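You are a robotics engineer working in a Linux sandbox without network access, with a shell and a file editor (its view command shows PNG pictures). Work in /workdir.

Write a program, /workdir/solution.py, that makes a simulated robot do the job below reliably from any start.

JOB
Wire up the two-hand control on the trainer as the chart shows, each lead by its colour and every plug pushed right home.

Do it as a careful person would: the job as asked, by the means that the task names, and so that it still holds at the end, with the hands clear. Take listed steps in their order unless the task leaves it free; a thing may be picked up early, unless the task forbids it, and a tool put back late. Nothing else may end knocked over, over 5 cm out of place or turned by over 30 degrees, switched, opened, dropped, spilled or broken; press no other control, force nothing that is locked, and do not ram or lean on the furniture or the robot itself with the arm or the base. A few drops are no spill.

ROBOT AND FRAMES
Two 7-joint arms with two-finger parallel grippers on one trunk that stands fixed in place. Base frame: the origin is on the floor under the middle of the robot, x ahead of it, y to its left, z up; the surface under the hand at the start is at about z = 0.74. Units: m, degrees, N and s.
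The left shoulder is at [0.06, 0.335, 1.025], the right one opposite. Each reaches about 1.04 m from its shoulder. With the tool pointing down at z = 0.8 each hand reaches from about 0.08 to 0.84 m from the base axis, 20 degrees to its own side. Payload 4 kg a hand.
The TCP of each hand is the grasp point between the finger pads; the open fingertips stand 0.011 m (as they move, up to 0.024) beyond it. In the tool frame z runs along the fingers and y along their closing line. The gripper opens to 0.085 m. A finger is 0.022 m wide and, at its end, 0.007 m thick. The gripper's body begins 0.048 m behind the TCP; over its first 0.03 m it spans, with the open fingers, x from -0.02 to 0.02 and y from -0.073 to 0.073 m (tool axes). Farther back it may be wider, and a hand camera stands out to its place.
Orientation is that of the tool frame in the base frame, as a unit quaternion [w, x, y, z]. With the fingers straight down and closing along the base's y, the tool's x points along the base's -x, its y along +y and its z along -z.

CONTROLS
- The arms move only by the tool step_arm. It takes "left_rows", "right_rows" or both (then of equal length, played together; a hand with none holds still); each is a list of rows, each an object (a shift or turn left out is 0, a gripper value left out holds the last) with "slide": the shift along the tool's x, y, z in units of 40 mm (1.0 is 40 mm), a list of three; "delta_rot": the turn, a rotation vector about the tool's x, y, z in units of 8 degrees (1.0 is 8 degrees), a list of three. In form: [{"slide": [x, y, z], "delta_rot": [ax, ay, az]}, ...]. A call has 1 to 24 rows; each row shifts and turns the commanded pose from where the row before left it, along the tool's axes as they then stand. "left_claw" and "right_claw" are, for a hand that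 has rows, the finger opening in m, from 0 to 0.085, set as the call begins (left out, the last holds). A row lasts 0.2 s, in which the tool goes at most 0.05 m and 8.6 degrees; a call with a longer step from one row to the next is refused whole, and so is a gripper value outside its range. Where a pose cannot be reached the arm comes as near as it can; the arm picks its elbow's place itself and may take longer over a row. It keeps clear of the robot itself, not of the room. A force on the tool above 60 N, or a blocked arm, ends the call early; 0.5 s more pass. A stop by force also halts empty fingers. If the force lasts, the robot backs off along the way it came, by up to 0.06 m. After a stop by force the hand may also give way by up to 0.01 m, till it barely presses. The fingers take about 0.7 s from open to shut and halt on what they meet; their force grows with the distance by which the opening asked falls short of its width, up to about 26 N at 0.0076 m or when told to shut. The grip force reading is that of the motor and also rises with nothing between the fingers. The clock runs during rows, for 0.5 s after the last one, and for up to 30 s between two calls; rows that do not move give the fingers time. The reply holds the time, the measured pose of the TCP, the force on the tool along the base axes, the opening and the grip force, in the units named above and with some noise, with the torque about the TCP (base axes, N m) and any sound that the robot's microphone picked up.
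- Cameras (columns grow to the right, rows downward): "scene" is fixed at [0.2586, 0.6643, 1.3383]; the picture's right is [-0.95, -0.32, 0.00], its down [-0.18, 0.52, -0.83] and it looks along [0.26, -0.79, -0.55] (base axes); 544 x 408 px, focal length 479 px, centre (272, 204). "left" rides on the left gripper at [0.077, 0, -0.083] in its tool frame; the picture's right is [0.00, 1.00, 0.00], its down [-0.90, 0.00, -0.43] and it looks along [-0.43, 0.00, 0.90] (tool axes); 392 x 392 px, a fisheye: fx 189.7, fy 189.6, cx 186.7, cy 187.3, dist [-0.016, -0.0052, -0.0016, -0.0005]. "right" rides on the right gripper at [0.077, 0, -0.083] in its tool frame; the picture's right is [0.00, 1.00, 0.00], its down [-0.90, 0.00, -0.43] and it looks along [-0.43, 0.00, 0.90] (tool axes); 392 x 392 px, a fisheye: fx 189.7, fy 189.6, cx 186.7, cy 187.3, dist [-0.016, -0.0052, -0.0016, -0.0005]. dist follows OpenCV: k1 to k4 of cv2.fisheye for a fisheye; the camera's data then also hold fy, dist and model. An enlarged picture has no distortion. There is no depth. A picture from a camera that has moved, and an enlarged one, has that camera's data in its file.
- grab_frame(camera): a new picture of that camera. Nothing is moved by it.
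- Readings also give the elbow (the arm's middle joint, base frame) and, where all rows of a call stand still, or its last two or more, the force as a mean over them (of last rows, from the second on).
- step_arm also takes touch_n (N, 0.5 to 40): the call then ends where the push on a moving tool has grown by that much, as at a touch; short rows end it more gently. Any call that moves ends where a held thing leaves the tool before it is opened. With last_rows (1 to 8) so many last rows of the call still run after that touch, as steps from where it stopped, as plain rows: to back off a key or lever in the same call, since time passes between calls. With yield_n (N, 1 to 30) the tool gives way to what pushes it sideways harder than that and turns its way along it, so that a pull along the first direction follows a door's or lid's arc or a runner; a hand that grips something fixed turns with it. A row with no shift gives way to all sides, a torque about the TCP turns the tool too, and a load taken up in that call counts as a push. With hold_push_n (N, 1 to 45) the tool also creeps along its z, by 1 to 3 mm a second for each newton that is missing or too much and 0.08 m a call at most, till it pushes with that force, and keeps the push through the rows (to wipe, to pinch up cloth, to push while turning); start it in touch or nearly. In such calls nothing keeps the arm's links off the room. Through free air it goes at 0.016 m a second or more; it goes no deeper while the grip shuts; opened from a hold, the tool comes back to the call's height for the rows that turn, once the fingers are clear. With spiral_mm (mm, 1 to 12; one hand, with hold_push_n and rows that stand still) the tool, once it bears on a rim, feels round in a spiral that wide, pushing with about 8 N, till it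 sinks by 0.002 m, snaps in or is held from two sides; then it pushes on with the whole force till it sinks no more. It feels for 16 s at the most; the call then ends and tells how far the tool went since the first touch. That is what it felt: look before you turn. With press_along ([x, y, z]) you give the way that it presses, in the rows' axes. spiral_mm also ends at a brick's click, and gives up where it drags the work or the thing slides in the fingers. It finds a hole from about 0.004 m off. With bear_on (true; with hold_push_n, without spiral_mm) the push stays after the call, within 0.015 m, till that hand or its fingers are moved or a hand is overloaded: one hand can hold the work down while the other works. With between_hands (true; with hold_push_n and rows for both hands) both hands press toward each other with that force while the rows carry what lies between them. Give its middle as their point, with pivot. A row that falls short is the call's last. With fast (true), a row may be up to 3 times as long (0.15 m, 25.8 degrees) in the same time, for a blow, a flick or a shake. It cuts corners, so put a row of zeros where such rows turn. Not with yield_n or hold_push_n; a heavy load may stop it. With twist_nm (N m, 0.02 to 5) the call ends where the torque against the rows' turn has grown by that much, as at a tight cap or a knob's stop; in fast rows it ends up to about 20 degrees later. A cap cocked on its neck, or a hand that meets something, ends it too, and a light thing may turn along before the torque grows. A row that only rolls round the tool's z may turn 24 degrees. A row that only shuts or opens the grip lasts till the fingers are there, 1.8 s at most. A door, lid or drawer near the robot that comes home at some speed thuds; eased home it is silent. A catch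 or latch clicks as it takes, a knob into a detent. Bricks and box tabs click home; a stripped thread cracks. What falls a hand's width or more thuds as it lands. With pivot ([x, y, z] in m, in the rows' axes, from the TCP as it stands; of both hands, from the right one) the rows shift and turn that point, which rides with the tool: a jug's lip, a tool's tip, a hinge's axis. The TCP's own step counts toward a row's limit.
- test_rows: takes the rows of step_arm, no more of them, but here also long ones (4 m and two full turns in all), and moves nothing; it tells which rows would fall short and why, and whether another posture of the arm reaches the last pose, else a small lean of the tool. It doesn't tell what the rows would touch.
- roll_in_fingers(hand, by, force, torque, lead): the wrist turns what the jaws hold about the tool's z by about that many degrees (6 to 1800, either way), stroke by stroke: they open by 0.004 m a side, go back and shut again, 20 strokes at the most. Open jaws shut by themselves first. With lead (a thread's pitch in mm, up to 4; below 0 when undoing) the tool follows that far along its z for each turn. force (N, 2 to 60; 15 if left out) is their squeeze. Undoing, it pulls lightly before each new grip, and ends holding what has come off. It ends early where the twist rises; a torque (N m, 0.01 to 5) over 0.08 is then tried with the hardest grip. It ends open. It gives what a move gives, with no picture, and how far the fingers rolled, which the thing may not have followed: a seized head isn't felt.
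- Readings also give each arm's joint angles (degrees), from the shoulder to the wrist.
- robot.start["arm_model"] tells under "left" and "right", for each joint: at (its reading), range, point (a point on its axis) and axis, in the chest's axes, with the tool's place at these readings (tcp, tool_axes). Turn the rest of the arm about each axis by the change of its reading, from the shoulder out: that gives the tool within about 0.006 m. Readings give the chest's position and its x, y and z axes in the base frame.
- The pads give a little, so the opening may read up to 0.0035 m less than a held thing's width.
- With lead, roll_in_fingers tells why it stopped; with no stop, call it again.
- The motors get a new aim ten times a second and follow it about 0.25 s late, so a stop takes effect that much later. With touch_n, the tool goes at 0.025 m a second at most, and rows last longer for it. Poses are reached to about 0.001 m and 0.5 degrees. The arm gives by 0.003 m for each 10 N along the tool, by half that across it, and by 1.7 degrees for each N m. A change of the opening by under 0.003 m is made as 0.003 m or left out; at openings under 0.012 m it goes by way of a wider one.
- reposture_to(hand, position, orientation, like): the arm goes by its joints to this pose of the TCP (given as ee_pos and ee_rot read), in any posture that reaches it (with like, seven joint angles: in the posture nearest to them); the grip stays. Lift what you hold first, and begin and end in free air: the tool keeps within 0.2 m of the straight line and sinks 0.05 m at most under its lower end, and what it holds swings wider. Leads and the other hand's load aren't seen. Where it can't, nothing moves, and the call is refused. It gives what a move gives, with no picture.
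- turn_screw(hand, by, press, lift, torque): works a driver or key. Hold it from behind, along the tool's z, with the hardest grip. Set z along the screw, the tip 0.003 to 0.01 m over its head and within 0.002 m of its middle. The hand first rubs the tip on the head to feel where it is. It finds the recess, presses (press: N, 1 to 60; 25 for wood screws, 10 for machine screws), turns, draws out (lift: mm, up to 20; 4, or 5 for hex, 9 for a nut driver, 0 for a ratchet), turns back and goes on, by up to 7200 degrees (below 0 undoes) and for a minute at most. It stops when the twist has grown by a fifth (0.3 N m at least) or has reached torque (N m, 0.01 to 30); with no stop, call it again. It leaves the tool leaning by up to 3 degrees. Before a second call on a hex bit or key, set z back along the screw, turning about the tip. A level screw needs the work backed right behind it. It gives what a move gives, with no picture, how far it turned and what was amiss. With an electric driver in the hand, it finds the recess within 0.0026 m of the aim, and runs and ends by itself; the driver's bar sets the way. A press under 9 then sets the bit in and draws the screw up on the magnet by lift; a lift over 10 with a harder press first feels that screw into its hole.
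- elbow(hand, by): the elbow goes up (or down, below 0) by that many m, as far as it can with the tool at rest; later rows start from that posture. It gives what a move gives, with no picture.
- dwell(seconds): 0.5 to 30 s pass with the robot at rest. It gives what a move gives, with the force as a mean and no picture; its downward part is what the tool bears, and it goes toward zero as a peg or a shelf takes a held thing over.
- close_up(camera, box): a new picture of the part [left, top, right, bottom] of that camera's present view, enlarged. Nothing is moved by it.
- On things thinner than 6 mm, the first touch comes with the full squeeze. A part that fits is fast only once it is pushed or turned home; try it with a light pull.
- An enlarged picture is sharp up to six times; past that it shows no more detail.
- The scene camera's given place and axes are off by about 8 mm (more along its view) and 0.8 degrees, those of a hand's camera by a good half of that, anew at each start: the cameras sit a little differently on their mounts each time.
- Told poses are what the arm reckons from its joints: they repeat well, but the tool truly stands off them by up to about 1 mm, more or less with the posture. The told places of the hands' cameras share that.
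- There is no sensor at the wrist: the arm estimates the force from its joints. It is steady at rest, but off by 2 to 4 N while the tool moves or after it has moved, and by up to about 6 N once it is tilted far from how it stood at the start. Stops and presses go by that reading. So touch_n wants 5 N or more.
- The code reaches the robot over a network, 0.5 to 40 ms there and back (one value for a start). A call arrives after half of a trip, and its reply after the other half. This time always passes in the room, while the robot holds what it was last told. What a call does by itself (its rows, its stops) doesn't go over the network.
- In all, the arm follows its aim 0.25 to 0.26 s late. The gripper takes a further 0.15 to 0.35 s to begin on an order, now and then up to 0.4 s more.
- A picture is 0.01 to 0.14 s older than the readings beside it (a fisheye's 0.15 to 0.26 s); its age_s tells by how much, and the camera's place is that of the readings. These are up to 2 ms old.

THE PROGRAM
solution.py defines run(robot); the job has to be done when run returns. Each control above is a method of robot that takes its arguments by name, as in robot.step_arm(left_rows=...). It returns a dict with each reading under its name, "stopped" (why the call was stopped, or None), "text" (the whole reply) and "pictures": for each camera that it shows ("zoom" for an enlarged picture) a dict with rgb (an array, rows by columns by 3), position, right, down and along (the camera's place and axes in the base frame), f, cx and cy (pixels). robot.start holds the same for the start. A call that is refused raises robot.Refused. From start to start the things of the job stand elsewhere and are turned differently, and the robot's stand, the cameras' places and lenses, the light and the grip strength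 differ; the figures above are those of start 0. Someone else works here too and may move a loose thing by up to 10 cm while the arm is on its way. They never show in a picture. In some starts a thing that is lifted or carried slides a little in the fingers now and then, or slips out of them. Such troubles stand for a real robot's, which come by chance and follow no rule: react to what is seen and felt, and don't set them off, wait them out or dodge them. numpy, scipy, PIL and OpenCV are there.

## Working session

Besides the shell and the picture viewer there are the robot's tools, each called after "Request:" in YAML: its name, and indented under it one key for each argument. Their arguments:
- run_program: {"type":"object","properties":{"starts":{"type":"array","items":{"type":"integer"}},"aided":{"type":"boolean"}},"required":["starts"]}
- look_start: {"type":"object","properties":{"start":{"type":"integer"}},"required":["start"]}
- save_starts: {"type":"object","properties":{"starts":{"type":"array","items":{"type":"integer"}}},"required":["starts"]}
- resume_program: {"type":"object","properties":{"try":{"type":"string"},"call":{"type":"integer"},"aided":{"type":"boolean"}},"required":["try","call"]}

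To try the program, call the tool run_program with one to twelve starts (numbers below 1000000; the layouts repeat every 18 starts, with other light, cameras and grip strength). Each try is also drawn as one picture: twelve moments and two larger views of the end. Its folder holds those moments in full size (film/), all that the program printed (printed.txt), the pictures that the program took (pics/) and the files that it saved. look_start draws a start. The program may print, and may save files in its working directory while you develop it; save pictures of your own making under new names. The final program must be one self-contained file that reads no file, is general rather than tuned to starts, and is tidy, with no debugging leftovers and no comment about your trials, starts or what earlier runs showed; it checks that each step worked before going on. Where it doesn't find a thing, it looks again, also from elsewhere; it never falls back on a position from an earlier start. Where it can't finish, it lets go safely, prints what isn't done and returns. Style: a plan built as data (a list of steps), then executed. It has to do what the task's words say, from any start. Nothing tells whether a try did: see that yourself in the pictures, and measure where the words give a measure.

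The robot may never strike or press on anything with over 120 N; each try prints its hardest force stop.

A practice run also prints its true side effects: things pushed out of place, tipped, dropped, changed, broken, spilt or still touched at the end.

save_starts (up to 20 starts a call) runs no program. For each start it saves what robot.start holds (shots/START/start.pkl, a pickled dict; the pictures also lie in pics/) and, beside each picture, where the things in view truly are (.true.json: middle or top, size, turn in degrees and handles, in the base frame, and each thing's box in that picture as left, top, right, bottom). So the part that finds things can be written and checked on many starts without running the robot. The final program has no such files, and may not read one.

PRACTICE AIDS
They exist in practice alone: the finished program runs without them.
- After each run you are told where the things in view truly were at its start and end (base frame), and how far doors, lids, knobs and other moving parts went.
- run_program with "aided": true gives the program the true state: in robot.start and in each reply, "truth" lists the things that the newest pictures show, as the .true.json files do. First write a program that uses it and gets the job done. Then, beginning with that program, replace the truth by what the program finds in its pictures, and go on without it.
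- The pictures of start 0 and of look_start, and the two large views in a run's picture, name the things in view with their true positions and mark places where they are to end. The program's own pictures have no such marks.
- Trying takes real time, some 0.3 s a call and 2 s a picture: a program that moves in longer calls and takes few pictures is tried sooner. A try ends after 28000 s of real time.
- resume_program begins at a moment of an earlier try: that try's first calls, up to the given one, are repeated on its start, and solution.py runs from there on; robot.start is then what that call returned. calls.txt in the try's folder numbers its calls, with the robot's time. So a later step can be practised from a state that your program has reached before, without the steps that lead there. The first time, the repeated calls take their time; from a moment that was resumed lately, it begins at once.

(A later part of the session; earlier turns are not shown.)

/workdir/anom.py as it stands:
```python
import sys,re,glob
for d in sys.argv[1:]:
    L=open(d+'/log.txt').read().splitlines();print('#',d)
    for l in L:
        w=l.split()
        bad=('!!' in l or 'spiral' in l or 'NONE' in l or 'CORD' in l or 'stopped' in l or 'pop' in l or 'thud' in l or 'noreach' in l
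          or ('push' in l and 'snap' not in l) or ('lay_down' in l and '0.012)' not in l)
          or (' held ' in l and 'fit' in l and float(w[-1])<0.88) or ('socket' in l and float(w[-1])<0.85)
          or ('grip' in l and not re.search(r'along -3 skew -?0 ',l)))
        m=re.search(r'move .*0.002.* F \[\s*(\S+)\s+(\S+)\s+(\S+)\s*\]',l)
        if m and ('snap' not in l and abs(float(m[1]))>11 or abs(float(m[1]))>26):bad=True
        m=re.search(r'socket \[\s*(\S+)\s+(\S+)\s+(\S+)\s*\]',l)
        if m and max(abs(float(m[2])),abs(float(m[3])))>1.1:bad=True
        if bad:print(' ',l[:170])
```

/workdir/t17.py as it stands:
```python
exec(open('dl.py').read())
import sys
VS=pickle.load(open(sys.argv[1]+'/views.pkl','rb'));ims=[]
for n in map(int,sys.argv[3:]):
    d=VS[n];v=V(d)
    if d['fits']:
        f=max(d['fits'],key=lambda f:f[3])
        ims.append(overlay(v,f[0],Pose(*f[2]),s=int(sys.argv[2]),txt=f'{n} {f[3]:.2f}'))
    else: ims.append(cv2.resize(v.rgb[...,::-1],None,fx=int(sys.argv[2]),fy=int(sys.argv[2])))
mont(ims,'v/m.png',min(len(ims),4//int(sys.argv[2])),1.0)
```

Request:
run_program:
  starts: [28,29,30,31,32,33,34,35]

```text
start 28: the program ran to its end; ended at 456 s after 345 calls; force stops 0; side effects: none; picture: runs/016_start28/film.png
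truly, at the start (base frame, m): red patch lead middle [0.387, 0.211, 0.743]; red patch plug middle [0.477, 0.209, 0.746], turned -65.0 degrees; red patch plug middle [0.444, 0.281, 0.746], turned -65.0 degrees; black patch lead middle [0.388, 0.051, 0.743]; black patch plug middle [0.481, 0.152, 0.746], turned -89.0 degrees; black patch plug middle [0.483, -0.048, 0.746], turned -89.0 degrees; yellow patch lead middle [0.446, -0.253, 0.743]; yellow patch plug middle [0.494, -0.329, 0.746], turned -122.0 degrees; yellow patch plug middle [0.536, -0.261, 0.746], turned -122.0 degrees; blue patch lead middle [0.398, -0.132, 0.743]; blue patch plug middle [0.469, -0.177, 0.746], turned -101.0 degrees; blue patch plug middle [0.481, -0.118, 0.746], turned -101.0 degrees; right trainer key middle [0.625, -0.167, 0.822], slid to -0.0 (shut 0.0, open 0.004); left trainer key middle [0.625, 0.128, 0.822], slid to -0.0 (shut 0.0, open 0.004)
truly, at the end (base frame, m): red patch lead middle [0.48, 0.102, 0.77]; red patch plug middle [0.557, 0.042, 0.78], turned -90.0 degrees; red patch plug middle [0.557, 0.164, 0.78], turned -90.0 degrees; black patch lead middle [0.469, -0.019, 0.763]; black patch plug middle [0.557, 0.092, 0.78], turned -90.0 degrees; black patch plug middle [0.557, -0.131, 0.78], turned -90.0 degrees; yellow patch lead middle [0.481, -0.141, 0.768]; yellow patch plug middle [0.557, -0.203, 0.78], turned -91.0 degrees; yellow patch plug middle [0.557, -0.082, 0.78], turned -90.0 degrees; blue patch lead middle [0.478, -0.019, 0.771]; blue patch plug middle [0.557, -0.046, 0.78], turned -90.0 degrees; blue patch plug middle [0.557, 0.006, 0.78], turned -90.0 degrees; right trainer key middle [0.625, -0.167, 0.822], slid to -0.0 (shut 0.0, open 0.004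); left trainer key middle [0.625, 0.128, 0.822], slid to -0.0 (shut 0.0, open 0.004)
truly, parts that move: right trainer key slides from 0 (shut) to 4 (open) mm: -0 at the start, -0 to -0 on the way, -0 at the end; left trainer key slides from 0 (shut) to 4 (open) mm: -0 at the start, -0 to -0 on the way, -0 at the end
seated 8 views 88 real 797 s

start 29: the program ran to its end; ended at 443 s after 333 calls; force stops 0; side effects: none; picture: runs/016_start29/film.png
truly, at the start (base frame, m): red patch lead middle [0.36, 0.292, 0.743]; red patch plug middle [0.449, 0.28, 0.746], turned -71.0 degrees; red patch plug middle [0.424, 0.355, 0.746], turned -71.0 degrees; black patch lead middle [0.265, 0.113, 0.742]; black patch plug middle [0.387, 0.176, 0.746], turned -109.0 degrees; black patch plug middle [0.321, -0.013, 0.746], turned -109.0 degrees; yellow patch lead middle [0.406, -0.26, 0.743]; yellow patch plug middle [0.466, -0.327, 0.746], turned -112.0 degrees; yellow patch plug middle [0.496, -0.253, 0.746], turned -112.0 degrees; blue patch lead middle [0.345, -0.027, 0.745]; blue patch plug middle [0.395, -0.049, 0.746], turned -119.0 degrees; blue patch plug middle [0.424, 0.004, 0.746], turned -119.0 degrees; right trainer key middle [0.525, -0.118, 0.822], slid to -0.0 (shut 0.0, open 0.004); left trainer key middle [0.525, 0.177, 0.822], slid to -0.0 (shut 0.0, open 0.004); wiring chart middle [0.741, 0.066, 0.873], turned -86.0 degrees
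truly, at the end (base frame, m): red patch lead middle [0.38, 0.152, 0.77]; red patch plug middle [0.457, 0.092, 0.78], turned -90.0 degrees; red patch plug middle [0.457, 0.213, 0.78], turned -90.0 degrees; black patch lead middle [0.369, 0.031, 0.763]; black patch plug middle [0.457, 0.141, 0.78], turned -90.0 degrees; black patch plug middle [0.457, -0.081, 0.78], turned -90.0 degrees; yellow patch lead middle [0.381, -0.092, 0.768]; yellow patch plug middle [0.457, -0.153, 0.78], turned -90.0 degrees; yellow patch plug middle [0.457, -0.032, 0.78], turned -90.0 degrees; blue patch lead middle [0.404, -0.006, 0.77]; blue patch plug middle [0.457, 0.004, 0.78], turned -90.0 degrees; blue patch plug middle [0.457, 0.056, 0.78], turned -90.0 degrees; left trainer key middle [0.525, 0.177, 0.822], slid to -0.0 (shut 0.0, open 0.004); right trainer key middle [0.525, -0.118, 0.822], slid to -0.0 (shut 0.0, open 0.004); wiring chart middle [0.741, 0.066, 0.873], turned -86.0 degrees
truly, parts that move: right trainer key slides from 0 (shut) to 4 (open) mm: -0 at the start, -0 to -0 on the way, -0 at the end; left trainer key slides from 0 (shut) to 4 (open) mm: -0 at the start, -0 to -0 on the way, -0 at the end
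seated 8 views 83 real 807 s

start 30: the program ran to its end; ended at 479 s after 352 calls; force stops 0; side effects: none; picture: runs/016_start30/film.png
truly, at the start (base frame, m): red patch lead middle [0.55, 0.4, 0.743]; red patch plug middle [0.638, 0.379, 0.746], turned -77.0 degrees; red patch plug middle [0.62, 0.457, 0.746], turned -77.0 degrees; black patch lead middle [0.428, 0.184, 0.743]; black patch plug middle [0.518, 0.288, 0.746], turned -87.0 degrees; black patch plug middle [0.528, 0.088, 0.746], turned -87.0 degrees; yellow patch lead middle [0.563, -0.175, 0.743]; yellow patch plug middle [0.616, -0.248, 0.746], turned -118.0 degrees; yellow patch plug middle [0.654, -0.178, 0.746], turned -118.0 degrees; blue patch lead middle [0.48, 0.004, 0.743]; blue patch plug middle [0.534, -0.061, 0.746], turned -120.0 degrees; blue patch plug middle [0.563, -0.009, 0.746], turned -120.0 degrees; left trainer key middle [0.675, 0.228, 0.822], slid to -0.0 (shut 0.0, open 0.004); right trainer key middle [0.675, -0.067, 0.822], slid to -0.0 (shut 0.0, open 0.004)
truly, at the end (base frame, m): red patch lead middle [0.53, 0.202, 0.769]; red patch plug middle [0.607, 0.142, 0.78], turned -90.0 degrees; red patch plug middle [0.607, 0.264, 0.78], turned -90.0 degrees; black patch lead middle [0.519, 0.081, 0.763]; black patch plug middle [0.607, 0.192, 0.78], turned -90.0 degrees; black patch plug middle [0.607, -0.031, 0.78], turned -90.0 degrees; yellow patch lead middle [0.531, -0.042, 0.768]; yellow patch plug middle [0.607, -0.103, 0.78], turned -90.0 degrees; yellow patch plug middle [0.607, 0.018, 0.78], turned -90.0 degrees; blue patch lead middle [0.528, 0.081, 0.77]; blue patch plug middle [0.607, 0.054, 0.78], turned -90.0 degrees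; blue patch plug middle [0.607, 0.106, 0.78], turned -90.0 degrees; left trainer key middle [0.675, 0.228, 0.822], slid to -0.0 (shut 0.0, open 0.004); right trainer key middle [0.675, -0.067, 0.822], slid to -0.0 (shut 0.0, open 0.004)
truly, parts that move: left trainer key slides from 0 (shut) to 4 (open) mm: -0 at the start, -0 to -0 on the way, -0 at the end; right trainer key slides from 0 (shut) to 4 (open) mm: -0 at the start, -0 to -0 on the way, -0 at the end
seated 8 views 88 real 885 s

start 31: the program ran to its end; ended at 485 s after 351 calls; force stops 0; side effects: none; picture: runs/016_start31/film.png
truly, at the start (base frame, m): red patch lead middle [0.403, 0.3, 0.743]; red patch plug middle [0.474, 0.245, 0.746], turned -101.0 degrees; red patch plug middle [0.489, 0.323, 0.746], turned -101.0 degrees; black patch lead middle [0.355, 0.086, 0.743]; black patch plug middle [0.464, 0.17, 0.746], turned -99.0 degrees; black patch plug middle [0.433, -0.028, 0.746], turned -99.0 degrees; yellow patch lead middle [0.374, -0.235, 0.743]; yellow patch plug middle [0.442, -0.295, 0.746], turned -106.0 degrees; yellow patch plug middle [0.463, -0.218, 0.746], turned -106.0 degrees; blue patch lead middle [0.336, -0.123, 0.743]; blue patch plug middle [0.419, -0.143, 0.746], turned -83.0 degrees; blue patch plug middle [0.411, -0.084, 0.746], turned -83.0 degrees; left trainer key middle [0.575, 0.178, 0.822], slid to -0.0 (shut 0.0, open 0.004); right trainer key middle [0.575, -0.117, 0.822], slid to -0.0 (shut 0.0, open 0.004); wiring chart middle [0.721, -0.079, 0.873], turned -88.0 degrees
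truly, at the end (base frame, m): red patch lead middle [0.43, 0.152, 0.77]; red patch plug middle [0.507, 0.092, 0.78], turned -90.0 degrees; red patch plug middle [0.507, 0.214, 0.78], turned -90.0 degrees; black patch lead middle [0.418, 0.031, 0.762]; black patch plug middle [0.507, 0.142, 0.78], turned -90.0 degrees; black patch plug middle [0.505, -0.081, 0.78], turned -90.0 degrees; yellow patch lead middle [0.431, -0.092, 0.767]; yellow patch plug middle [0.507, -0.153, 0.78], turned -90.0 degrees; yellow patch plug middle [0.507, -0.032, 0.78], turned -90.0 degrees; blue patch lead middle [0.428, 0.031, 0.77]; blue patch plug middle [0.507, 0.004, 0.78], turned -89.0 degrees; blue patch plug middle [0.507, 0.056, 0.78], turned -90.0 degrees; left trainer key middle [0.575, 0.178, 0.822], slid to -0.0 (shut 0.0, open 0.004); right trainer key middle [0.575, -0.117, 0.822], slid to -0.0 (shut 0.0, open 0.004); wiring chart middle [0.721, -0.079, 0.873], turned -88.0 degrees
truly, parts that move: left trainer key slides from 0 (shut) to 4 (open) mm: -0 at the start, -0 to -0 on the way, -0 at the end; right trainer key slides from 0 (shut) to 4 (open) mm: -0 at the start, -0 to -0 on the way, -0 at the end
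seated 8 views 87 real 876 s

start 32: the program ran to its end; ended at 470 s after 348 calls; force stops 0; side effects: none; picture: runs/016_start32/film.png
truly, at the start (base frame, m): red patch lead middle [0.269, 0.298, 0.743]; red patch plug middle [0.352, 0.264, 0.746], turned -85.0 degrees; red patch plug middle [0.346, 0.344, 0.746], turned -85.0 degrees; black patch lead middle [0.311, 0.054, 0.743]; black patch plug middle [0.379, 0.173, 0.746], turned -76.0 degrees; black patch plug middle [0.426, -0.021, 0.746], turned -76.0 degrees; yellow patch lead middle [0.408, -0.228, 0.743]; yellow patch plug middle [0.458, -0.303, 0.746], turned -119.0 degrees; yellow patch plug middle [0.498, -0.233, 0.746], turned -119.0 degrees; blue patch lead middle [0.324, -0.136, 0.743]; blue patch plug middle [0.406, -0.159, 0.746], turned -85.0 degrees; blue patch plug middle [0.401, -0.099, 0.746], turned -85.0 degrees; left trainer key middle [0.525, 0.177, 0.822], slid to -0.0 (shut 0.0, open 0.004); right trainer key middle [0.525, -0.118, 0.822], slid to -0.0 (shut 0.0, open 0.004); wiring chart middle [0.676, 0.006, 0.873], turned -94.0 degrees
truly, at the end (base frame, m): red patch lead middle [0.38, 0.152, 0.77]; red patch plug middle [0.457, 0.092, 0.78], turned -90.0 degrees; red patch plug middle [0.457, 0.214, 0.78], turned -90.0 degrees; black patch lead middle [0.369, 0.031, 0.763]; black patch plug middle [0.457, 0.141, 0.78], turned -90.0 degrees; black patch plug middle [0.457, -0.082, 0.78], turned -90.0 degrees; yellow patch lead middle [0.381, -0.092, 0.768]; yellow patch plug middle [0.457, -0.154, 0.78], turned -90.0 degrees; yellow patch plug middle [0.457, -0.032, 0.78], turned -90.0 degrees; blue patch lead middle [0.378, 0.031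, 0.77]; blue patch plug middle [0.457, 0.004, 0.78], turned -90.0 degrees; blue patch plug middle [0.457, 0.056, 0.78], turned -90.0 degrees; left trainer key middle [0.525, 0.177, 0.822], slid to -0.0 (shut 0.0, open 0.004); right trainer key middle [0.525, -0.118, 0.822], slid to -0.0 (shut 0.0, open 0.004); wiring chart middle [0.676, 0.006, 0.873], turned -94.0 degrees
truly, parts that move: left trainer key slides from 0 (shut) to 4 (open) mm: -0 at the start, -0 to -0 on the way, -0 at the end; right trainer key slides from 0 (shut) to 4 (open) mm: -0 at the start, -0 to -0 on the way, -0 at the end
seated 8 views 89 real 837 s

start 33: the program ran to its end; ended at 438 s after 330 calls; force stops 0; side effects: none; picture: runs/016_start33/film.png
truly, at the start (base frame, m): red patch lead middle [0.281, 0.239, 0.742]; red patch plug middle [0.352, 0.183, 0.746], turned -102.0 degrees; red patch plug middle [0.368, 0.262, 0.746], turned -102.0 degrees; black patch lead middle [0.329, 0.06, 0.743]; black patch plug middle [0.432, 0.15, 0.746], turned -96.0 degrees; black patch plug middle [0.413, -0.049, 0.746], turned -96.0 degrees; yellow patch lead middle [0.413, -0.297, 0.743]; yellow patch plug middle [0.503, -0.304, 0.746], turned -68.0 degrees; yellow patch plug middle [0.473, -0.23, 0.746], turned -68.0 degrees; blue patch lead middle [0.308, -0.139, 0.743]; blue patch plug middle [0.385, -0.174, 0.746], turned -93.0 degrees; blue patch plug middle [0.389, -0.114, 0.746], turned -93.0 degrees; left trainer key middle [0.575, 0.128, 0.822], slid to -0.0 (shut 0.0, open 0.004); right trainer key middle [0.575, -0.167, 0.822], slid to -0.0 (shut 0.0, open 0.004)
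truly, at the end (base frame, m): red patch lead middle [0.43, 0.102, 0.77]; red patch plug middle [0.507, 0.042, 0.78], turned -90.0 degrees; red patch plug middle [0.507, 0.164, 0.78], turned -90.0 degrees; black patch lead middle [0.419, -0.019, 0.763]; black patch plug middle [0.507, 0.091, 0.78], turned -90.0 degrees; black patch plug middle [0.507, -0.131, 0.78], turned -90.0 degrees; yellow patch lead middle [0.431, -0.142, 0.768]; yellow patch plug middle [0.507, -0.203, 0.78], turned -90.0 degrees; yellow patch plug middle [0.507, -0.082, 0.78], turned -90.0 degrees; blue patch lead middle [0.428, -0.019, 0.77]; blue patch plug middle [0.507, -0.046, 0.78], turned -90.0 degrees; blue patch plug middle [0.507, 0.006, 0.78], turned -90.0 degrees; right trainer key middle [0.575, -0.167, 0.822], slid to -0.0 (shut 0.0, open 0.004); left trainer key middle [0.575, 0.128, 0.822], slid to -0.0 (shut 0.0, open 0.004); wiring chart middle [0.768, -0.062, 0.873], turned -82.0 degrees
truly, parts that move: left trainer key slides from 0 (shut) to 4 (open) mm: -0 at the start, -0 to -0 on the way, -0 at the end; right trainer key slides from 0 (shut) to 4 (open) mm: -0 at the start, -0 to -0 on the way, -0 at the end
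seated 8 views 83 real 818 s

start 34: the program ran to its end; ended at 453 s after 334 calls; force stops 0; side effects: none; picture: runs/016_start34/film.png
truly, at the start (base frame, m): red patch lead middle [0.42, 0.115, 0.743]; red patch plug middle [0.5, 0.075, 0.746], turned -90.0 degrees; red patch plug middle [0.5, 0.155, 0.746], turned -90.0 degrees; black patch lead middle [0.37, -0.08, 0.742]; black patch plug middle [0.406, 0.052, 0.746], turned -62.0 degrees; black patch plug middle [0.5, -0.125, 0.746], turned -62.0 degrees; yellow patch lead middle [0.551, -0.363, 0.743]; yellow patch plug middle [0.592, -0.444, 0.746], turned -127.0 degrees; yellow patch plug middle [0.64, -0.38, 0.746], turned -127.0 degrees; blue patch lead middle [0.434, -0.25, 0.743]; blue patch plug middle [0.509, -0.291, 0.746], turned -98.0 degrees; blue patch plug middle [0.517, -0.231, 0.746], turned -98.0 degrees; left trainer key middle [0.625, 0.078, 0.822], slid to -0.0 (shut 0.0, open 0.004); right trainer key middle [0.625, -0.217, 0.822], slid to -0.0 (shut 0.0, open 0.004); wiring chart middle [0.793, -0.088, 0.873], turned -91.0 degrees
truly, at the end (base frame, m): red patch lead middle [0.48, 0.052, 0.77]; red patch plug middle [0.557, -0.008, 0.78], turned -90.0 degrees; red patch plug middle [0.557, 0.114, 0.78], turned -90.0 degrees; black patch lead middle [0.469, -0.069, 0.763]; black patch plug middle [0.557, 0.042, 0.78], turned -90.0 degrees; black patch plug middle [0.557, -0.181, 0.78], turned -90.0 degrees; yellow patch lead middle [0.481, -0.192, 0.768]; yellow patch plug middle [0.557, -0.253, 0.78], turned -90.0 degrees; yellow patch plug middle [0.557, -0.132, 0.78], turned -90.0 degrees; blue patch lead middle [0.479, -0.069, 0.77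]; blue patch plug middle [0.557, -0.096, 0.78], turned -90.0 degrees; blue patch plug middle [0.557, -0.044, 0.78], turned -90.0 degrees; right trainer key middle [0.625, -0.217, 0.822], slid to -0.0 (shut 0.0, open 0.004); left trainer key middle [0.625, 0.078, 0.822], slid to -0.0 (shut 0.0, open 0.004); wiring chart middle [0.793, -0.088, 0.873], turned -91.0 degrees
truly, parts that move: left trainer key slides from 0 (shut) to 4 (open) mm: -0 at the start, -0 to -0 on the way, -0 at the end; right trainer key slides from 0 (shut) to 4 (open) mm: -0 at the start, -0 to -0 on the way, -0 at the end
seated 8 views 86 real 858 s

start 35: the program ran to its end; ended at 1049 s after 1030 calls; force stops 0; side effects: none; picture: runs/016_start35/film.png
truly, at the start (base frame, m): red patch lead middle [0.419, 0.246, 0.743]; red patch plug middle [0.506, 0.225, 0.746], turned -78.0 degrees; red patch plug middle [0.489, 0.303, 0.746], turned -78.0 degrees; black patch lead middle [0.254, -0.077, 0.742]; black patch plug middle [0.301, 0.052, 0.746], turned -66.0 degrees; black patch plug middle [0.381, -0.131, 0.746], turned -66.0 degrees; yellow patch lead middle [0.259, -0.351, 0.743]; yellow patch plug middle [0.34, -0.391, 0.746], turned -90.0 degrees; yellow patch plug middle [0.34, -0.311, 0.746], turned -90.0 degrees; blue patch lead middle [0.318, -0.255, 0.743]; blue patch plug middle [0.402, -0.271, 0.746], turned -80.0 degrees; blue patch plug middle [0.391, -0.212, 0.746], turned -80.0 degrees; left trainer key middle [0.525, 0.078, 0.822], slid to -0.0 (shut 0.0, open 0.004); right trainer key middle [0.525, -0.217, 0.822], slid to -0.0 (shut 0.0, open 0.004)
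truly, at the end (base frame, m): red patch lead middle [0.38, 0.053, 0.774]; red patch plug middle [0.457, -0.008, 0.78], turned -90.0 degrees; red patch plug middle [0.457, 0.114, 0.78], turned -90.0 degrees; black patch lead middle [0.367, -0.069, 0.773]; black patch plug middle [0.457, 0.042, 0.78], turned -90.0 degrees; black patch plug middle [0.457, -0.181, 0.78], turned -90.0 degrees; yellow patch lead middle [0.38, -0.192, 0.771]; yellow patch plug middle [0.457, -0.253, 0.78], turned -90.0 degrees; yellow patch plug middle [0.457, -0.132, 0.78], turned -90.0 degrees; blue patch lead middle [0.379, -0.071, 0.77]; blue patch plug middle [0.457, -0.044, 0.78], turned 90.0 degrees; blue patch plug middle [0.457, -0.096, 0.78], turned 71.0 degrees; right trainer key middle [0.525, -0.217, 0.822], slid to -0.0 (shut 0.0, open 0.004); left trainer key middle [0.525, 0.078, 0.822], slid to -0.0 (shut 0.0, open 0.004); wiring chart middle [0.745, -0.159, 0.873], turned -102.0 degrees
truly, parts that move: left trainer key slides from 0 (shut) to 4 (open) mm: -0 at the start, -0 to -0 on the way, -0 at the end; right trainer key slides from 0 (shut) to 4 (open) mm: -0 at the start, -0 to -0 on the way, -0 at the end
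connect blue SUPPLY 0V: the blue plug found no good hold
connect blue SUPPLY 0V: the right hand fell short
connect blue SUPPLY 0V: the blue plug found no good hold
connect blue SUPPLY 0V: the blue plug found no good hold
connect blue SUPPLY 0V: the blue plug found no good hold
seated 8 views 196 real 1853 s
```

```bash
cd /workdir; python3 anom.py runs/016_start{28,29,30,31,32,33,34} | cut -c1-230; grep -A24 "== connect black RIGHT" runs/016_start31/log.txt | cut -c1-200 | head -34
```

```text
# runs/016_start28
# runs/016_start29
  [118] grip left (-36.8,-27.3,6.3 h-28.0 r1.1) along -3 skew 10 lean -1 roll -1 w 33 z 29.0 
  [339] grip left (-21.7,248.8,7.1 h18.7 r1.7) along -6 skew -10 lean -2 roll 0 w 33 z 25.7 
# runs/016_start30
  [210] grip right (33.8,-257.1,5.4 h-28.0 r-0.9) along -3 skew -10 lean -14 roll 1 w 33 z 31.6 
  [227] lay_down (-0.09, np.float64(-0.25819375184323035))
# runs/016_start31
  [144] grip right (-110.7,-114.1,7.3 h7.1 r1.9) along -3 skew -10 lean -2 roll -0 w 33 z 25.7 
  [306]   socket [-0.1  0.1 -0. ] 0.84
  [349]   fit v63 black held (3.2,-0.1,-18.7 h-0.1 r2.5) 0.76
  [356]   move right {'step': 0.002} (-30.2,-111.1,59.7 h0.3 r-4.2) F [-11.6  -1.    5.3] w 0.0127  
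  [363]   move right {'rest': 6, 'hold_push_n': 22, 'spiral_mm': 4, 'press_along': [-0.9972433745877692, -0.0059075510107860765, -0.0739645366500264]} (-22.3,-111.4,62.1 h0
  [366]   move right {'step': 0.002} (-21.5,-111.1,61.9 h0.8 r-8.3) F [-27.   -5.8   7.7] w 0.0132  
  [367]   move right {'step': 0.002} (-21.3,-111.1,61.6 h1.0 r-8.7) F [-30.5  -5.4   8. ] w 0.0132  
  [368]   move right {'step': 0.002} (-15.9,-111.0,59.4 h0.6 r-7.8) F [-27.5  -5.8   5. ] w 0.0132  
  [370] push True  end (-15.9,-111.2,59.1 h0.8 r-7.1)
# runs/016_start32
  [215] grip right (27.5,-261.0,6.2 h-29.5 r-1.1) along -3 skew -10 lean -14 roll 1 w 33 z 28.3 
  [232] lay_down (-0.09, np.float64(-0.26318579232416106))
  [307]   socket [-0.   0.4  1.2] 1.00
# runs/016_start33
# runs/016_start34
  [290]   socket [-0.   0.4  1.9] 1.00
[319] == connect black RIGHT KEY 11
[321] search ('black', -1) ['(-100.2,73.3,6.5 h20.0 r0.0)', '(-168.2,147.3,6.5 h40.0 r0.0)', '(-146.2,150.3,6.5 h20.0 r0.0)']
[325]   fit v59 black  (-102.9,73.2,7.7 h20.7 r2.2) 0.98
[325]   fit v59 black  (-102.9,73.2,7.7 h20.7 r2.2) 0.98
[325] grip right (-102.9,73.2,7.7 h20.7 r2.2) along -3 skew 0 lean -2 roll 1 w 29 z 25.7 
[329]   fit v61 black  (-102.8,73.9,6.4 h20.6 r1.5) 1.00
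[337] held (3.0,0.0,-19.2 h0.0 r1.6) 0.0127
[345]   fit v62 black held (3.0,-0.0,-19.4 h0.0 r1.1) 1.00
[349]   fit v63 black held (3.2,-0.1,-18.7 h-0.1 r2.5) 0.76
[349]   fit v63 black held (3.1,-0.1,-18.7 h-0.1 r3.4) 0.88
[349]   socket [-0.1  0.3  0.2] 1.00
[354] start (-34.1,-111.3,58.8 h0.2 r-3.6)
[356]   move right {'step': 0.002} (-30.2,-111.1,59.7 h0.3 r-4.2) F [-11.6  -1.    5.3] w 0.0127  
[363]   move right {'rest': 6, 'hold_push_n': 22, 'spiral_mm': 4, 'press_along': [-0.9972433745877692, -0.0059075510107860765, -0.0739645366500264]} (-22.3,-111.4,62.1 h0.7 r-6.5) F [-0.5 -1.1 -0.6] w
[366]   move right {'step': 0.002} (-21.5,-111.1,61.9 h0.8 r-8.3) F [-27.   -5.8   7.7] w 0.0132  
[367]   move right {'step': 0.002} (-21.3,-111.1,61.6 h1.0 r-8.7) F [-30.5  -5.4   8. ] w 0.0132  
[368]   move right {'step': 0.002} (-15.9,-111.0,59.4 h0.6 r-7.8) F [-27.5  -5.8   5. ] w 0.0132  
[370] push True  end (-15.9,-111.2,59.1 h0.8 r-7.1)
[376]   fit v64 black  (-16.6,-111.7,40.0 h0.4 r-0.1) 1.00
[376] == connect red SUPPLY 24V
[382] search ('red', -1) ['(-42.6,214.3,6.5 h-10.0 r-0.0)', '(-27.6,293.3,6.5 h-10.0 r-0.0)', '(-61.6,220.3,6.5 h160.0 r0.0)']
[385]   fit v66 red  (-46.4,215.1,6.7 h-11.0 r0.7) 1.00
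[385]   fit v66 red  (-46.4,215.1,6.8 h-11.0 r0.9) 1.00
[385] grip left (-46.4,215.1,6.8 h-11.0 r0.9) along -3 skew 0 lean -1 roll 0 w 29 z 25.7 
[388]   fit v68 red  (-46.8,214.8,6.9 h-10.9 r0.0) 1.00
--
[470] == connect black RIGHT KEY 11
[478]   fit v85 black  (-16.6,-111.7,40.0 h0.4 r-0.1) 1.00
[478] == connect yellow RIGHT KEY 14
[480]   fit v86 yellow  (-15.4,-183.5,39.8 h0.0 r-0.3) 1.00
```

```bash
cd /workdir && grep -c noreach runs/016_start35/log.txt; grep -v "noreach" runs/016_start35/log.txt | awk '/== connect blue SUPPLY/{f=1} f' | grep -v "fit v" | cut -c1-150 | head -70;  grep noreach runs/016_start35/log.txt | awk 'NR%12==1' | cut -c1-300 | head -8
```

```text
119
[144] == connect blue SUPPLY 0V
[169] search ('blue', 1) ['(-77.4,-142.8,6.5 h10.0 r0.0)', '(-66.7,-200.1,6.5 h10.0 r0.0)']
[172] grip right (-80.5,-142.4,6.2 h10.1 r1.3) along -3 skew 0 lean -1 roll 0 w 29 z 25.7 
[184] held (2.2,0.0,-19.0 h0.0 r-0.2) 0.0129
[184] lay_down (-0.09, np.float64(-0.14301756489188314))
[190]   move right {'step': 0.005, 'touch_n': 6} (-92.6,-143.9,25.3 h-0.1 r-0.1) F [-0.4 -1.1  0.4] w 0.0129 stopped in row 6 (right hand): the force 
[207] search ('blue', 1) ['(-88.4,-144.0,6.5 h0.0 r0.0)', '(-67.4,-200.0,6.5 h0.0 r0.0)']
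[213] grip right (-89.6,-143.5,6.2 h1.3 r0.8) along -3 skew 0 lean -1 roll 0 w 29 z 25.7 
[224] held (3.6,0.0,-19.3 h0.0 r-0.2) 0.0132
[224] lay_down (-0.09, np.float64(-0.14214451384113777))
[247] search ('blue', 1) ['(-67.9,-200.2,6.5 h0.0 r0.0)', '(-87.4,-141.4,6.5 h0.0 r0.0)']
[253] grip right (-69.8,-199.1,6.2 h1.8 r0.6) along -3 skew 0 lean -1 roll 0 w 29 z 25.7 
[265] held (3.5,0.0,-18.8 h0.0 r-0.2) 0.0129
[265] lay_down (-0.09, np.float64(-0.19851081293114212))
[289] search ('blue', 1) ['(-88.8,-197.6,6.5 h0.0 r0.0)', '(-84.8,-140.6,6.5 h0.0 r0.0)']
[295] grip right (-90.1,-196.4,6.0 h0.8 r1.4) along -3 skew 0 lean -1 roll 0 w 29 z 25.7 
[306] held (2.2,0.0,-19.0 h0.0 r-0.0) 0.0132
[306] lay_down (-0.09, np.float64(-0.19701715197529665))
[316] !! let_go the blue plug found no good hold
[317] == connect blue SUPPLY 0V
[331] search ('blue', 1) ['(-88.1,-196.9,6.5 h0.0 r0.0)', '(-85.4,-137.2,6.5 h0.0 r0.0)']
[336] grip right (-89.8,-195.7,6.2 h0.8 r1.5) along -3 skew 0 lean -2 roll 0 w 29 z 25.7 
[348] held (2.0,0.0,-19.3 h0.0 r0.2) 0.0132
[358] !! let_go the right hand fell short
[364] == connect blue SUPPLY 0V
[370] search ('blue', 1) ['(-86.1,17.4,6.5 h0.0 r0.0)', '(-108.6,-54.8,6.5 h-50.0 r-0.0)']
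[373] grip right (-87.4,17.2,9.0 h0.1 r-2.4) along -3 skew -0 lean 2 roll 0 w 29 z 29.0 
[385] held (2.1,0.0,-19.6 h0.0 r-18.6) 0.0129
[385] lay_down (-0.09, np.float64(0.017082574744217406))
[399] search ('blue', 1) ['(-86.3,17.0,6.5 h0.0 r0.0)', '(-109.2,-54.5,6.5 h-50.0 r-0.0)']
[401] grip right (-87.6,17.6,9.5 h0.6 r-2.7) along -3 skew -0 lean 3 roll 0 w 29 z 29.0 
[414] held (1.3,0.0,-19.4 h0.0 r-18.8) 0.0129
[414] lay_down (-0.09, np.float64(0.018187378665662376))
[420]   move right {'step': 0.005, 'touch_n': 6} (-88.4,16.9,29.4 h0.3 r0.3) F [ 0.2 -0.6  0.3] w 0.0129 stopped in row 5 (right hand): the force on t
[428] search ('blue', 1) ['(-86.1,16.8,6.5 h0.0 r0.0)', '(-108.3,-55.3,6.5 h-50.0 r-0.0)']
[430] grip right (-87.4,17.7,9.1 h0.8 r-2.2) along -3 skew -0 lean 2 roll 0 w 29 z 29.0 
[442] held (1.2,0.0,-19.1 h0.0 r-17.7) 0.0129
[442] lay_down (-0.09, np.float64(0.01795348867551495))
[448]   move right {'step': 0.005, 'touch_n': 6} (-88.6,17.4,28.9 h0.8 r-0.2) F [ 1.7 -1.3  1.1] w 0.0129 stopped in row 5 (right hand): the force on 
[456] search ('blue', 1) ['(-86.7,18.0,6.5 h0.0 r0.0)', '(-107.9,-53.9,6.5 h-50.0 r-0.0)']
[459] grip right (-87.7,18.4,8.7 h1.2 r-1.9) along -3 skew -0 lean 2 roll 0 w 29 z 29.0 
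[471] held (0.7,0.0,-20.0 h0.0 r-17.2) 0.0129
[471] lay_down (-0.09, np.float64(0.01935507956627339))
[480] !! let_go the blue plug found no good hold
[481] == connect blue SUPPLY 0V
[486] search ('blue', 1) ['(-85.7,17.9,6.5 h0.0 r0.0)', '(-109.2,-55.0,6.5 h-50.0 r-0.0)']
[490] grip right (-87.7,18.8,8.9 h1.3 r-2.4) along -3 skew -0 lean 2 roll 1 w 29 z 29.0 
[502] held (2.7,0.0,-19.0 h0.0 r-17.9) 0.0129
[502] lay_down (-0.09, np.float64(0.01953850818453797))
[514] search ('blue', 1) ['(-82.2,18.2,6.5 h-10.0 r-0.0)', '(-108.2,-55.8,6.5 h-50.0 r-0.0)']
[516] grip right (-84.2,17.5,9.5 h-1.7 r-3.1) along -3 skew -0 lean 3 roll 0 w 29 z 29.0 
[528] held (2.7,0.0,-18.8 h0.0 r-18.9) 0.0129
[528] lay_down (-0.09, np.float64(0.018337144184884458))
[534]   move right {'step': 0.005, 'touch_n': 6} (-88.9,17.3,29.0 h-1.6 r0.1) F [ 0.7 -0.1  1.3] w 0.0129 stopped in row 5 (right hand): the force on 
[539] search ('blue', 1) ['(-83.6,18.7,6.5 h-10.0 r-0.0)', '(-108.6,-55.3,6.5 h-50.0 r-0.0)']
[542] grip right (-85.7,17.8,8.9 h-0.1 r-2.6) along -3 skew -0 lean 3 roll 0 w 29 z 29.0 
[554] held (2.2,0.0,-20.0 h0.0 r-18.1) 0.0129
[554] lay_down (-0.09, np.float64(0.01771478367158365))
[559]   move right {'step': 0.005, 'touch_n': 6} (-89.0,17.0,29.4 h0.0 r0.0) F [ 0.5 -1.4  2.2] w 0.0129 stopped in row 5 (right hand): the force on t
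[568] search ('blue', 1) ['(-85.8,17.4,6.5 h0.0 r0.0)', '(-108.8,-55.6,6.5 h-50.0 r-0.0)']
[570] grip right (-87.2,18.0,9.0 h0.4 r-2.6) along -3 skew -0 lean 3 roll 0 w 29 z 29.0 
[582] held (1.0,0.0,-19.9 h0.0 r-18.0) 0.0129
[582] lay_down (-0.09, np.float64(0.01848464896700562))
[588]   move right {'step': 0.005, 'touch_n': 6} (-88.0,18.0,29.4 h-0.1 r-0.2) F [ 1.1 -1.8  0.5] w 0.0129 stopped in row 6 (right hand): the force on
[592] !! let_go the blue plug found no good hold
[593] == connect blue SUPPLY 0V
[595] search ('blue', 1) ['(-85.0,19.1,6.5 h-10.0 r-0.0)', '(-109.0,-54.9,6.5 h-50.0 r-0.0)']
[597] grip right (-87.1,18.5,9.5 h0.8 r-3.7) along -3 skew 0 lean 4 roll -0 w 29 z 29.0 
[610] held (3.3,0.0,-26.7 h0.0 r-18.3) 0.0129
[610] lay_down (-0.09, np.float64(0.01854657159668103))
[0]   noreach right (-70.0,0.0,125.0 h0.0 r40.0) [114.5, -35.4, 75.1, 90.1, 34.5, 98.3, 143.2] l short: row 2 (row 2: the arm would meet the robot's body; short by 0.009 m and 1.0 degrees; another posture of the arm reaches the last pose)
[265]   noreach right (-3.6,26.0,58.8 h0.0 r0.2) [138.9, -54.0, 99.8, 127.7, 64.3, 62.0, 105.2] l short: row 1 (row 1: joint 1 at its end (1 is at the shoulder); short by 0.006 m and 0.0 degrees; another posture of the arm reaches the last pose)
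[385]   noreach right (-98.2,17.1,23.9 h0.0 r18.6) [174.8, -73.3, 88.4, 110.2, 74.0, 85.8, 75.6] l short: row 1, 2 (row 1: joint 1 at its end (1 is at the shoulder); short by 0.008 m and 14.0 degrees; another posture of the arm reaches the last pose)
[442]   noreach right (-96.9,17.9,23.8 h0.4 r17.7) [174.9, -74.0, 87.9, 109.4, 74.0, 86.6, 76.9] l short: row 1, 2 (row 1: joint 1 at its end (1 is at the shoulder); short by 0.007 m and 13.0 degrees; another posture of the arm reaches the last pose)
[502]   noreach right (-98.4,19.5,23.2 h0.0 r17.9) [174.9, -71.5, 90.3, 109.9, 72.8, 83.4, 77.6] l short: row 1, 2 (row 1: joint 1 at its end (1 is at the shoulder); short by 0.009 m and 15.0 degrees; another posture of the arm reaches the last pose)
[554]   noreach right (-98.3,17.7,24.3 h-0.0 r18.1) [174.8, -73.9, 88.0, 109.8, 74.2, 86.3, 75.8] l short: row 1, 2 (row 1: joint 1 at its end (1 is at the shoulder); short by 0.008 m and 15.0 degrees; another posture of the arm reaches the last pose)
[610]   noreach right (-101.5,18.5,30.3 h0.4 r18.3) [175.1, -72.3, 89.6, 109.9, 73.3, 84.6, 77.0] l short: row 1, 2 (row 1: joint 1 at its end (1 is at the shoulder); short by 0.011 m and 15.0 degrees; another posture of the arm reaches the last pose)
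[662]   noreach right (-99.3,15.5,27.5 h-0.7 r15.5) [174.0, -71.0, 91.8, 107.4, 69.0, 82.3, 79.8] l short: row 1, 2 (row 1: joint 1 at its end (1 is at the shoulder); short by 0.007 m and 11.0 degrees; another posture of the arm reaches the last pose)
```

View /workdir/runs/016_start35/film.png

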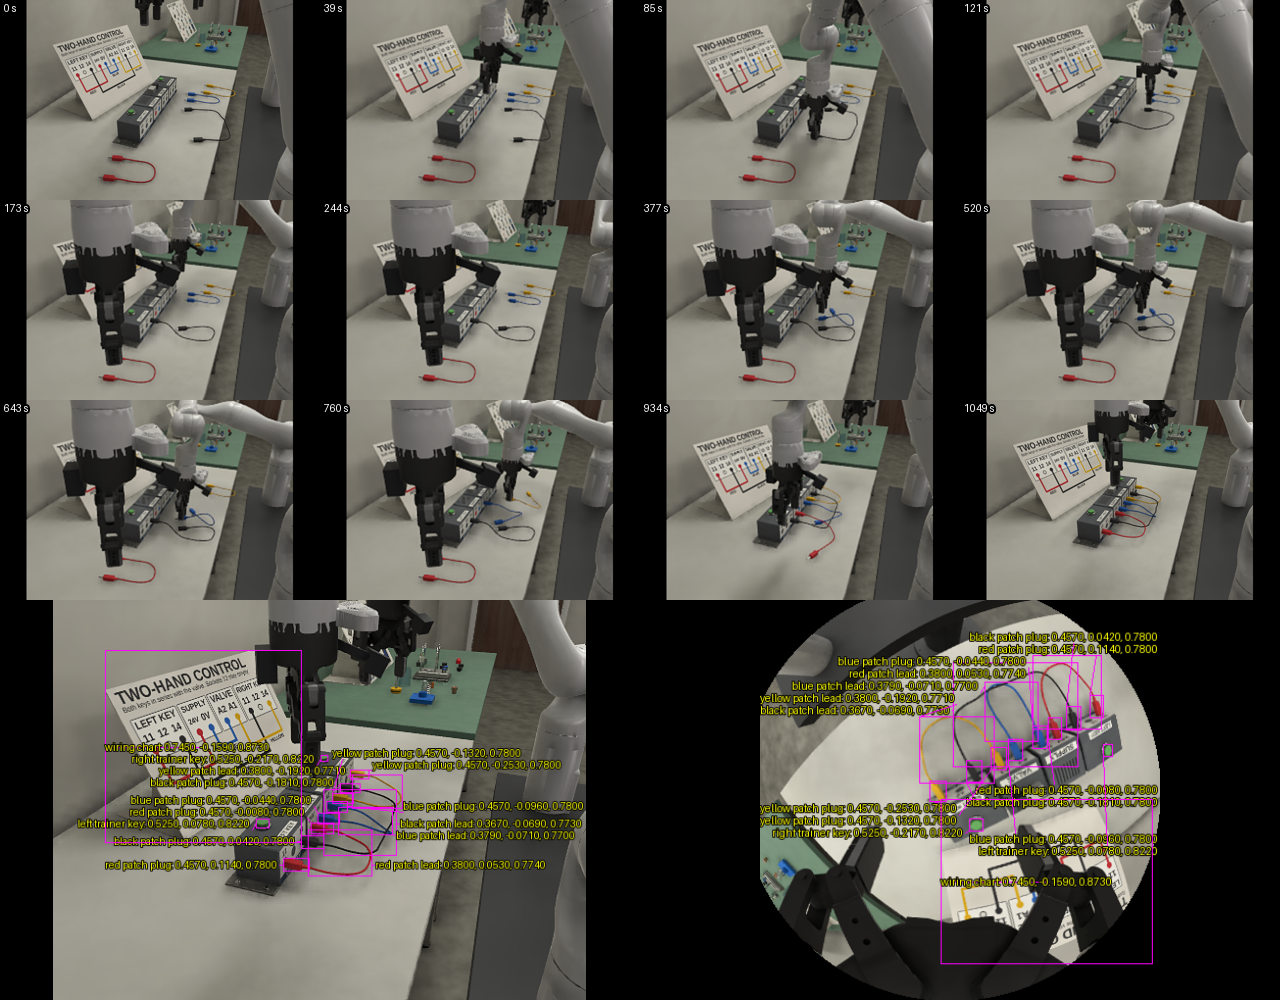

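```bash
cd /workdir && python3 t17.py runs/016_start31 2 62 63
```

```text
(no output)
```

View /workdir/v/m.png

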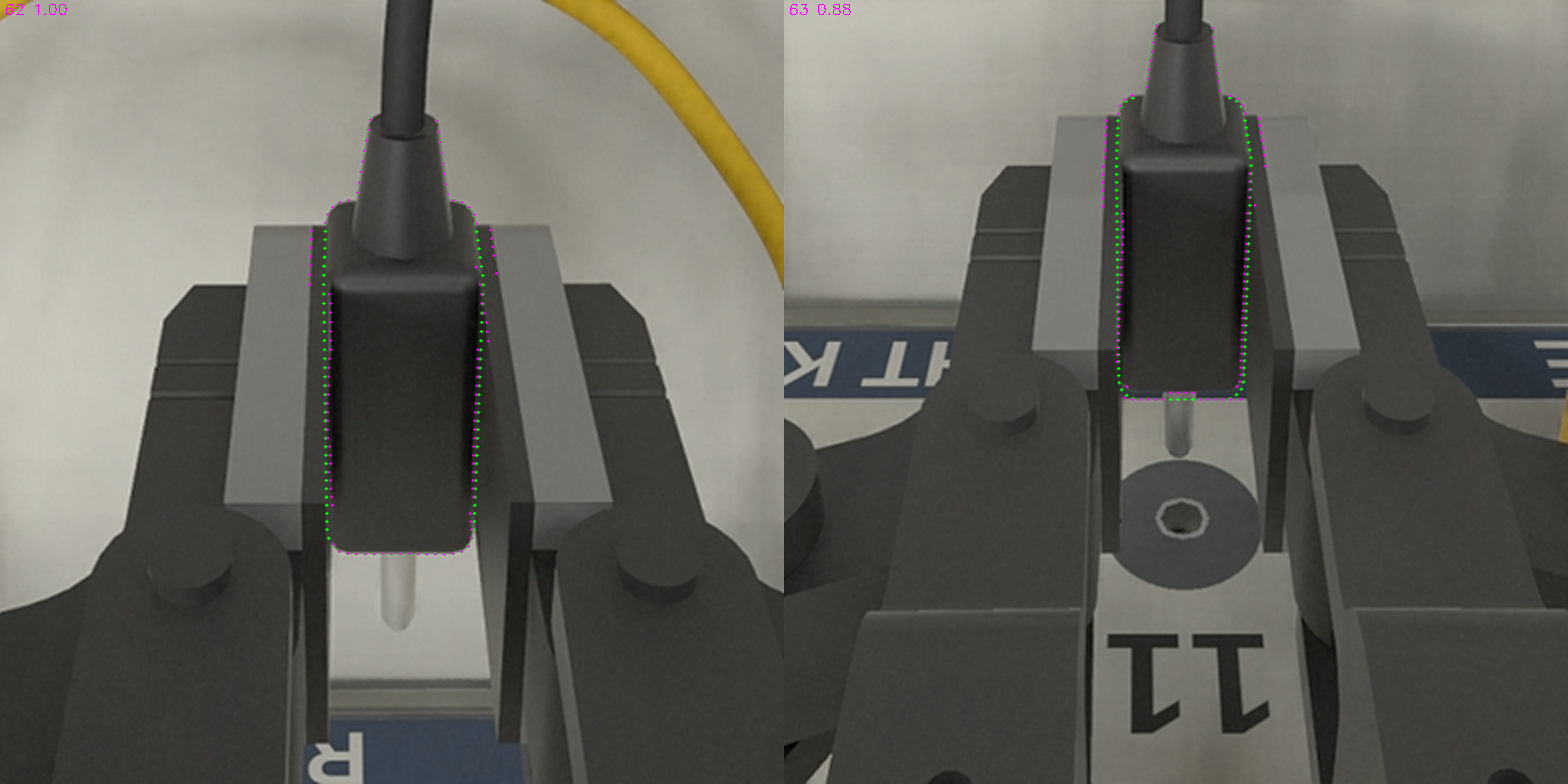

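Request:
save_starts:
  starts: [35,40,41,42,43,44,45,46,47,48,49,50,51,52,53,54,55,56,57,58]

```text
shots/35: start.pkl, pics/000_scene.true.json, pics/000_right.true.json, pics/000_left.true.json
shots/40: start.pkl, pics/000_scene.true.json, pics/000_right.true.json, pics/000_left.true.json
shots/41: start.pkl, pics/000_scene.true.json, pics/000_right.true.json, pics/000_left.true.json
shots/42: start.pkl, pics/000_scene.true.json, pics/000_right.true.json, pics/000_left.true.json
shots/43: start.pkl, pics/000_scene.true.json, pics/000_right.true.json, pics/000_left.true.json
shots/44: start.pkl, pics/000_scene.true.json, pics/000_right.true.json, pics/000_left.true.json
shots/45: start.pkl, pics/000_scene.true.json, pics/000_right.true.json, pics/000_left.true.json
shots/46: start.pkl, pics/000_scene.true.json, pics/000_right.true.json, pics/000_left.true.json
shots/47: start.pkl, pics/000_scene.true.json, pics/000_right.true.json, pics/000_left.true.json
shots/48: start.pkl, pics/000_scene.true.json, pics/000_right.true.json, pics/000_left.true.json
shots/49: start.pkl, pics/000_scene.true.json, pics/000_right.true.json, pics/000_left.true.json
shots/50: start.pkl, pics/000_scene.true.json, pics/000_right.true.json, pics/000_left.true.json
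shots/51: start.pkl, pics/000_scene.true.json, pics/000_right.true.json, pics/000_left.true.json
shots/52: start.pkl, pics/000_scene.true.json, pics/000_right.true.json, pics/000_left.true.json
shots/53: start.pkl, pics/000_scene.true.json, pics/000_right.true.json, pics/000_left.true.json
shots/54: start.pkl, pics/000_scene.true.json, pics/000_right.true.json, pics/000_left.true.json
shots/55: start.pkl, pics/000_scene.true.json, pics/000_right.true.json, pics/000_left.true.json
shots/56: start.pkl, pics/000_scene.true.json, pics/000_right.true.json, pics/000_left.true.json
shots/57: start.pkl, pics/000_scene.true.json, pics/000_right.true.json, pics/000_left.true.json
shots/58: start.pkl, pics/000_scene.true.json, pics/000_right.true.json, pics/000_left.true.json
```

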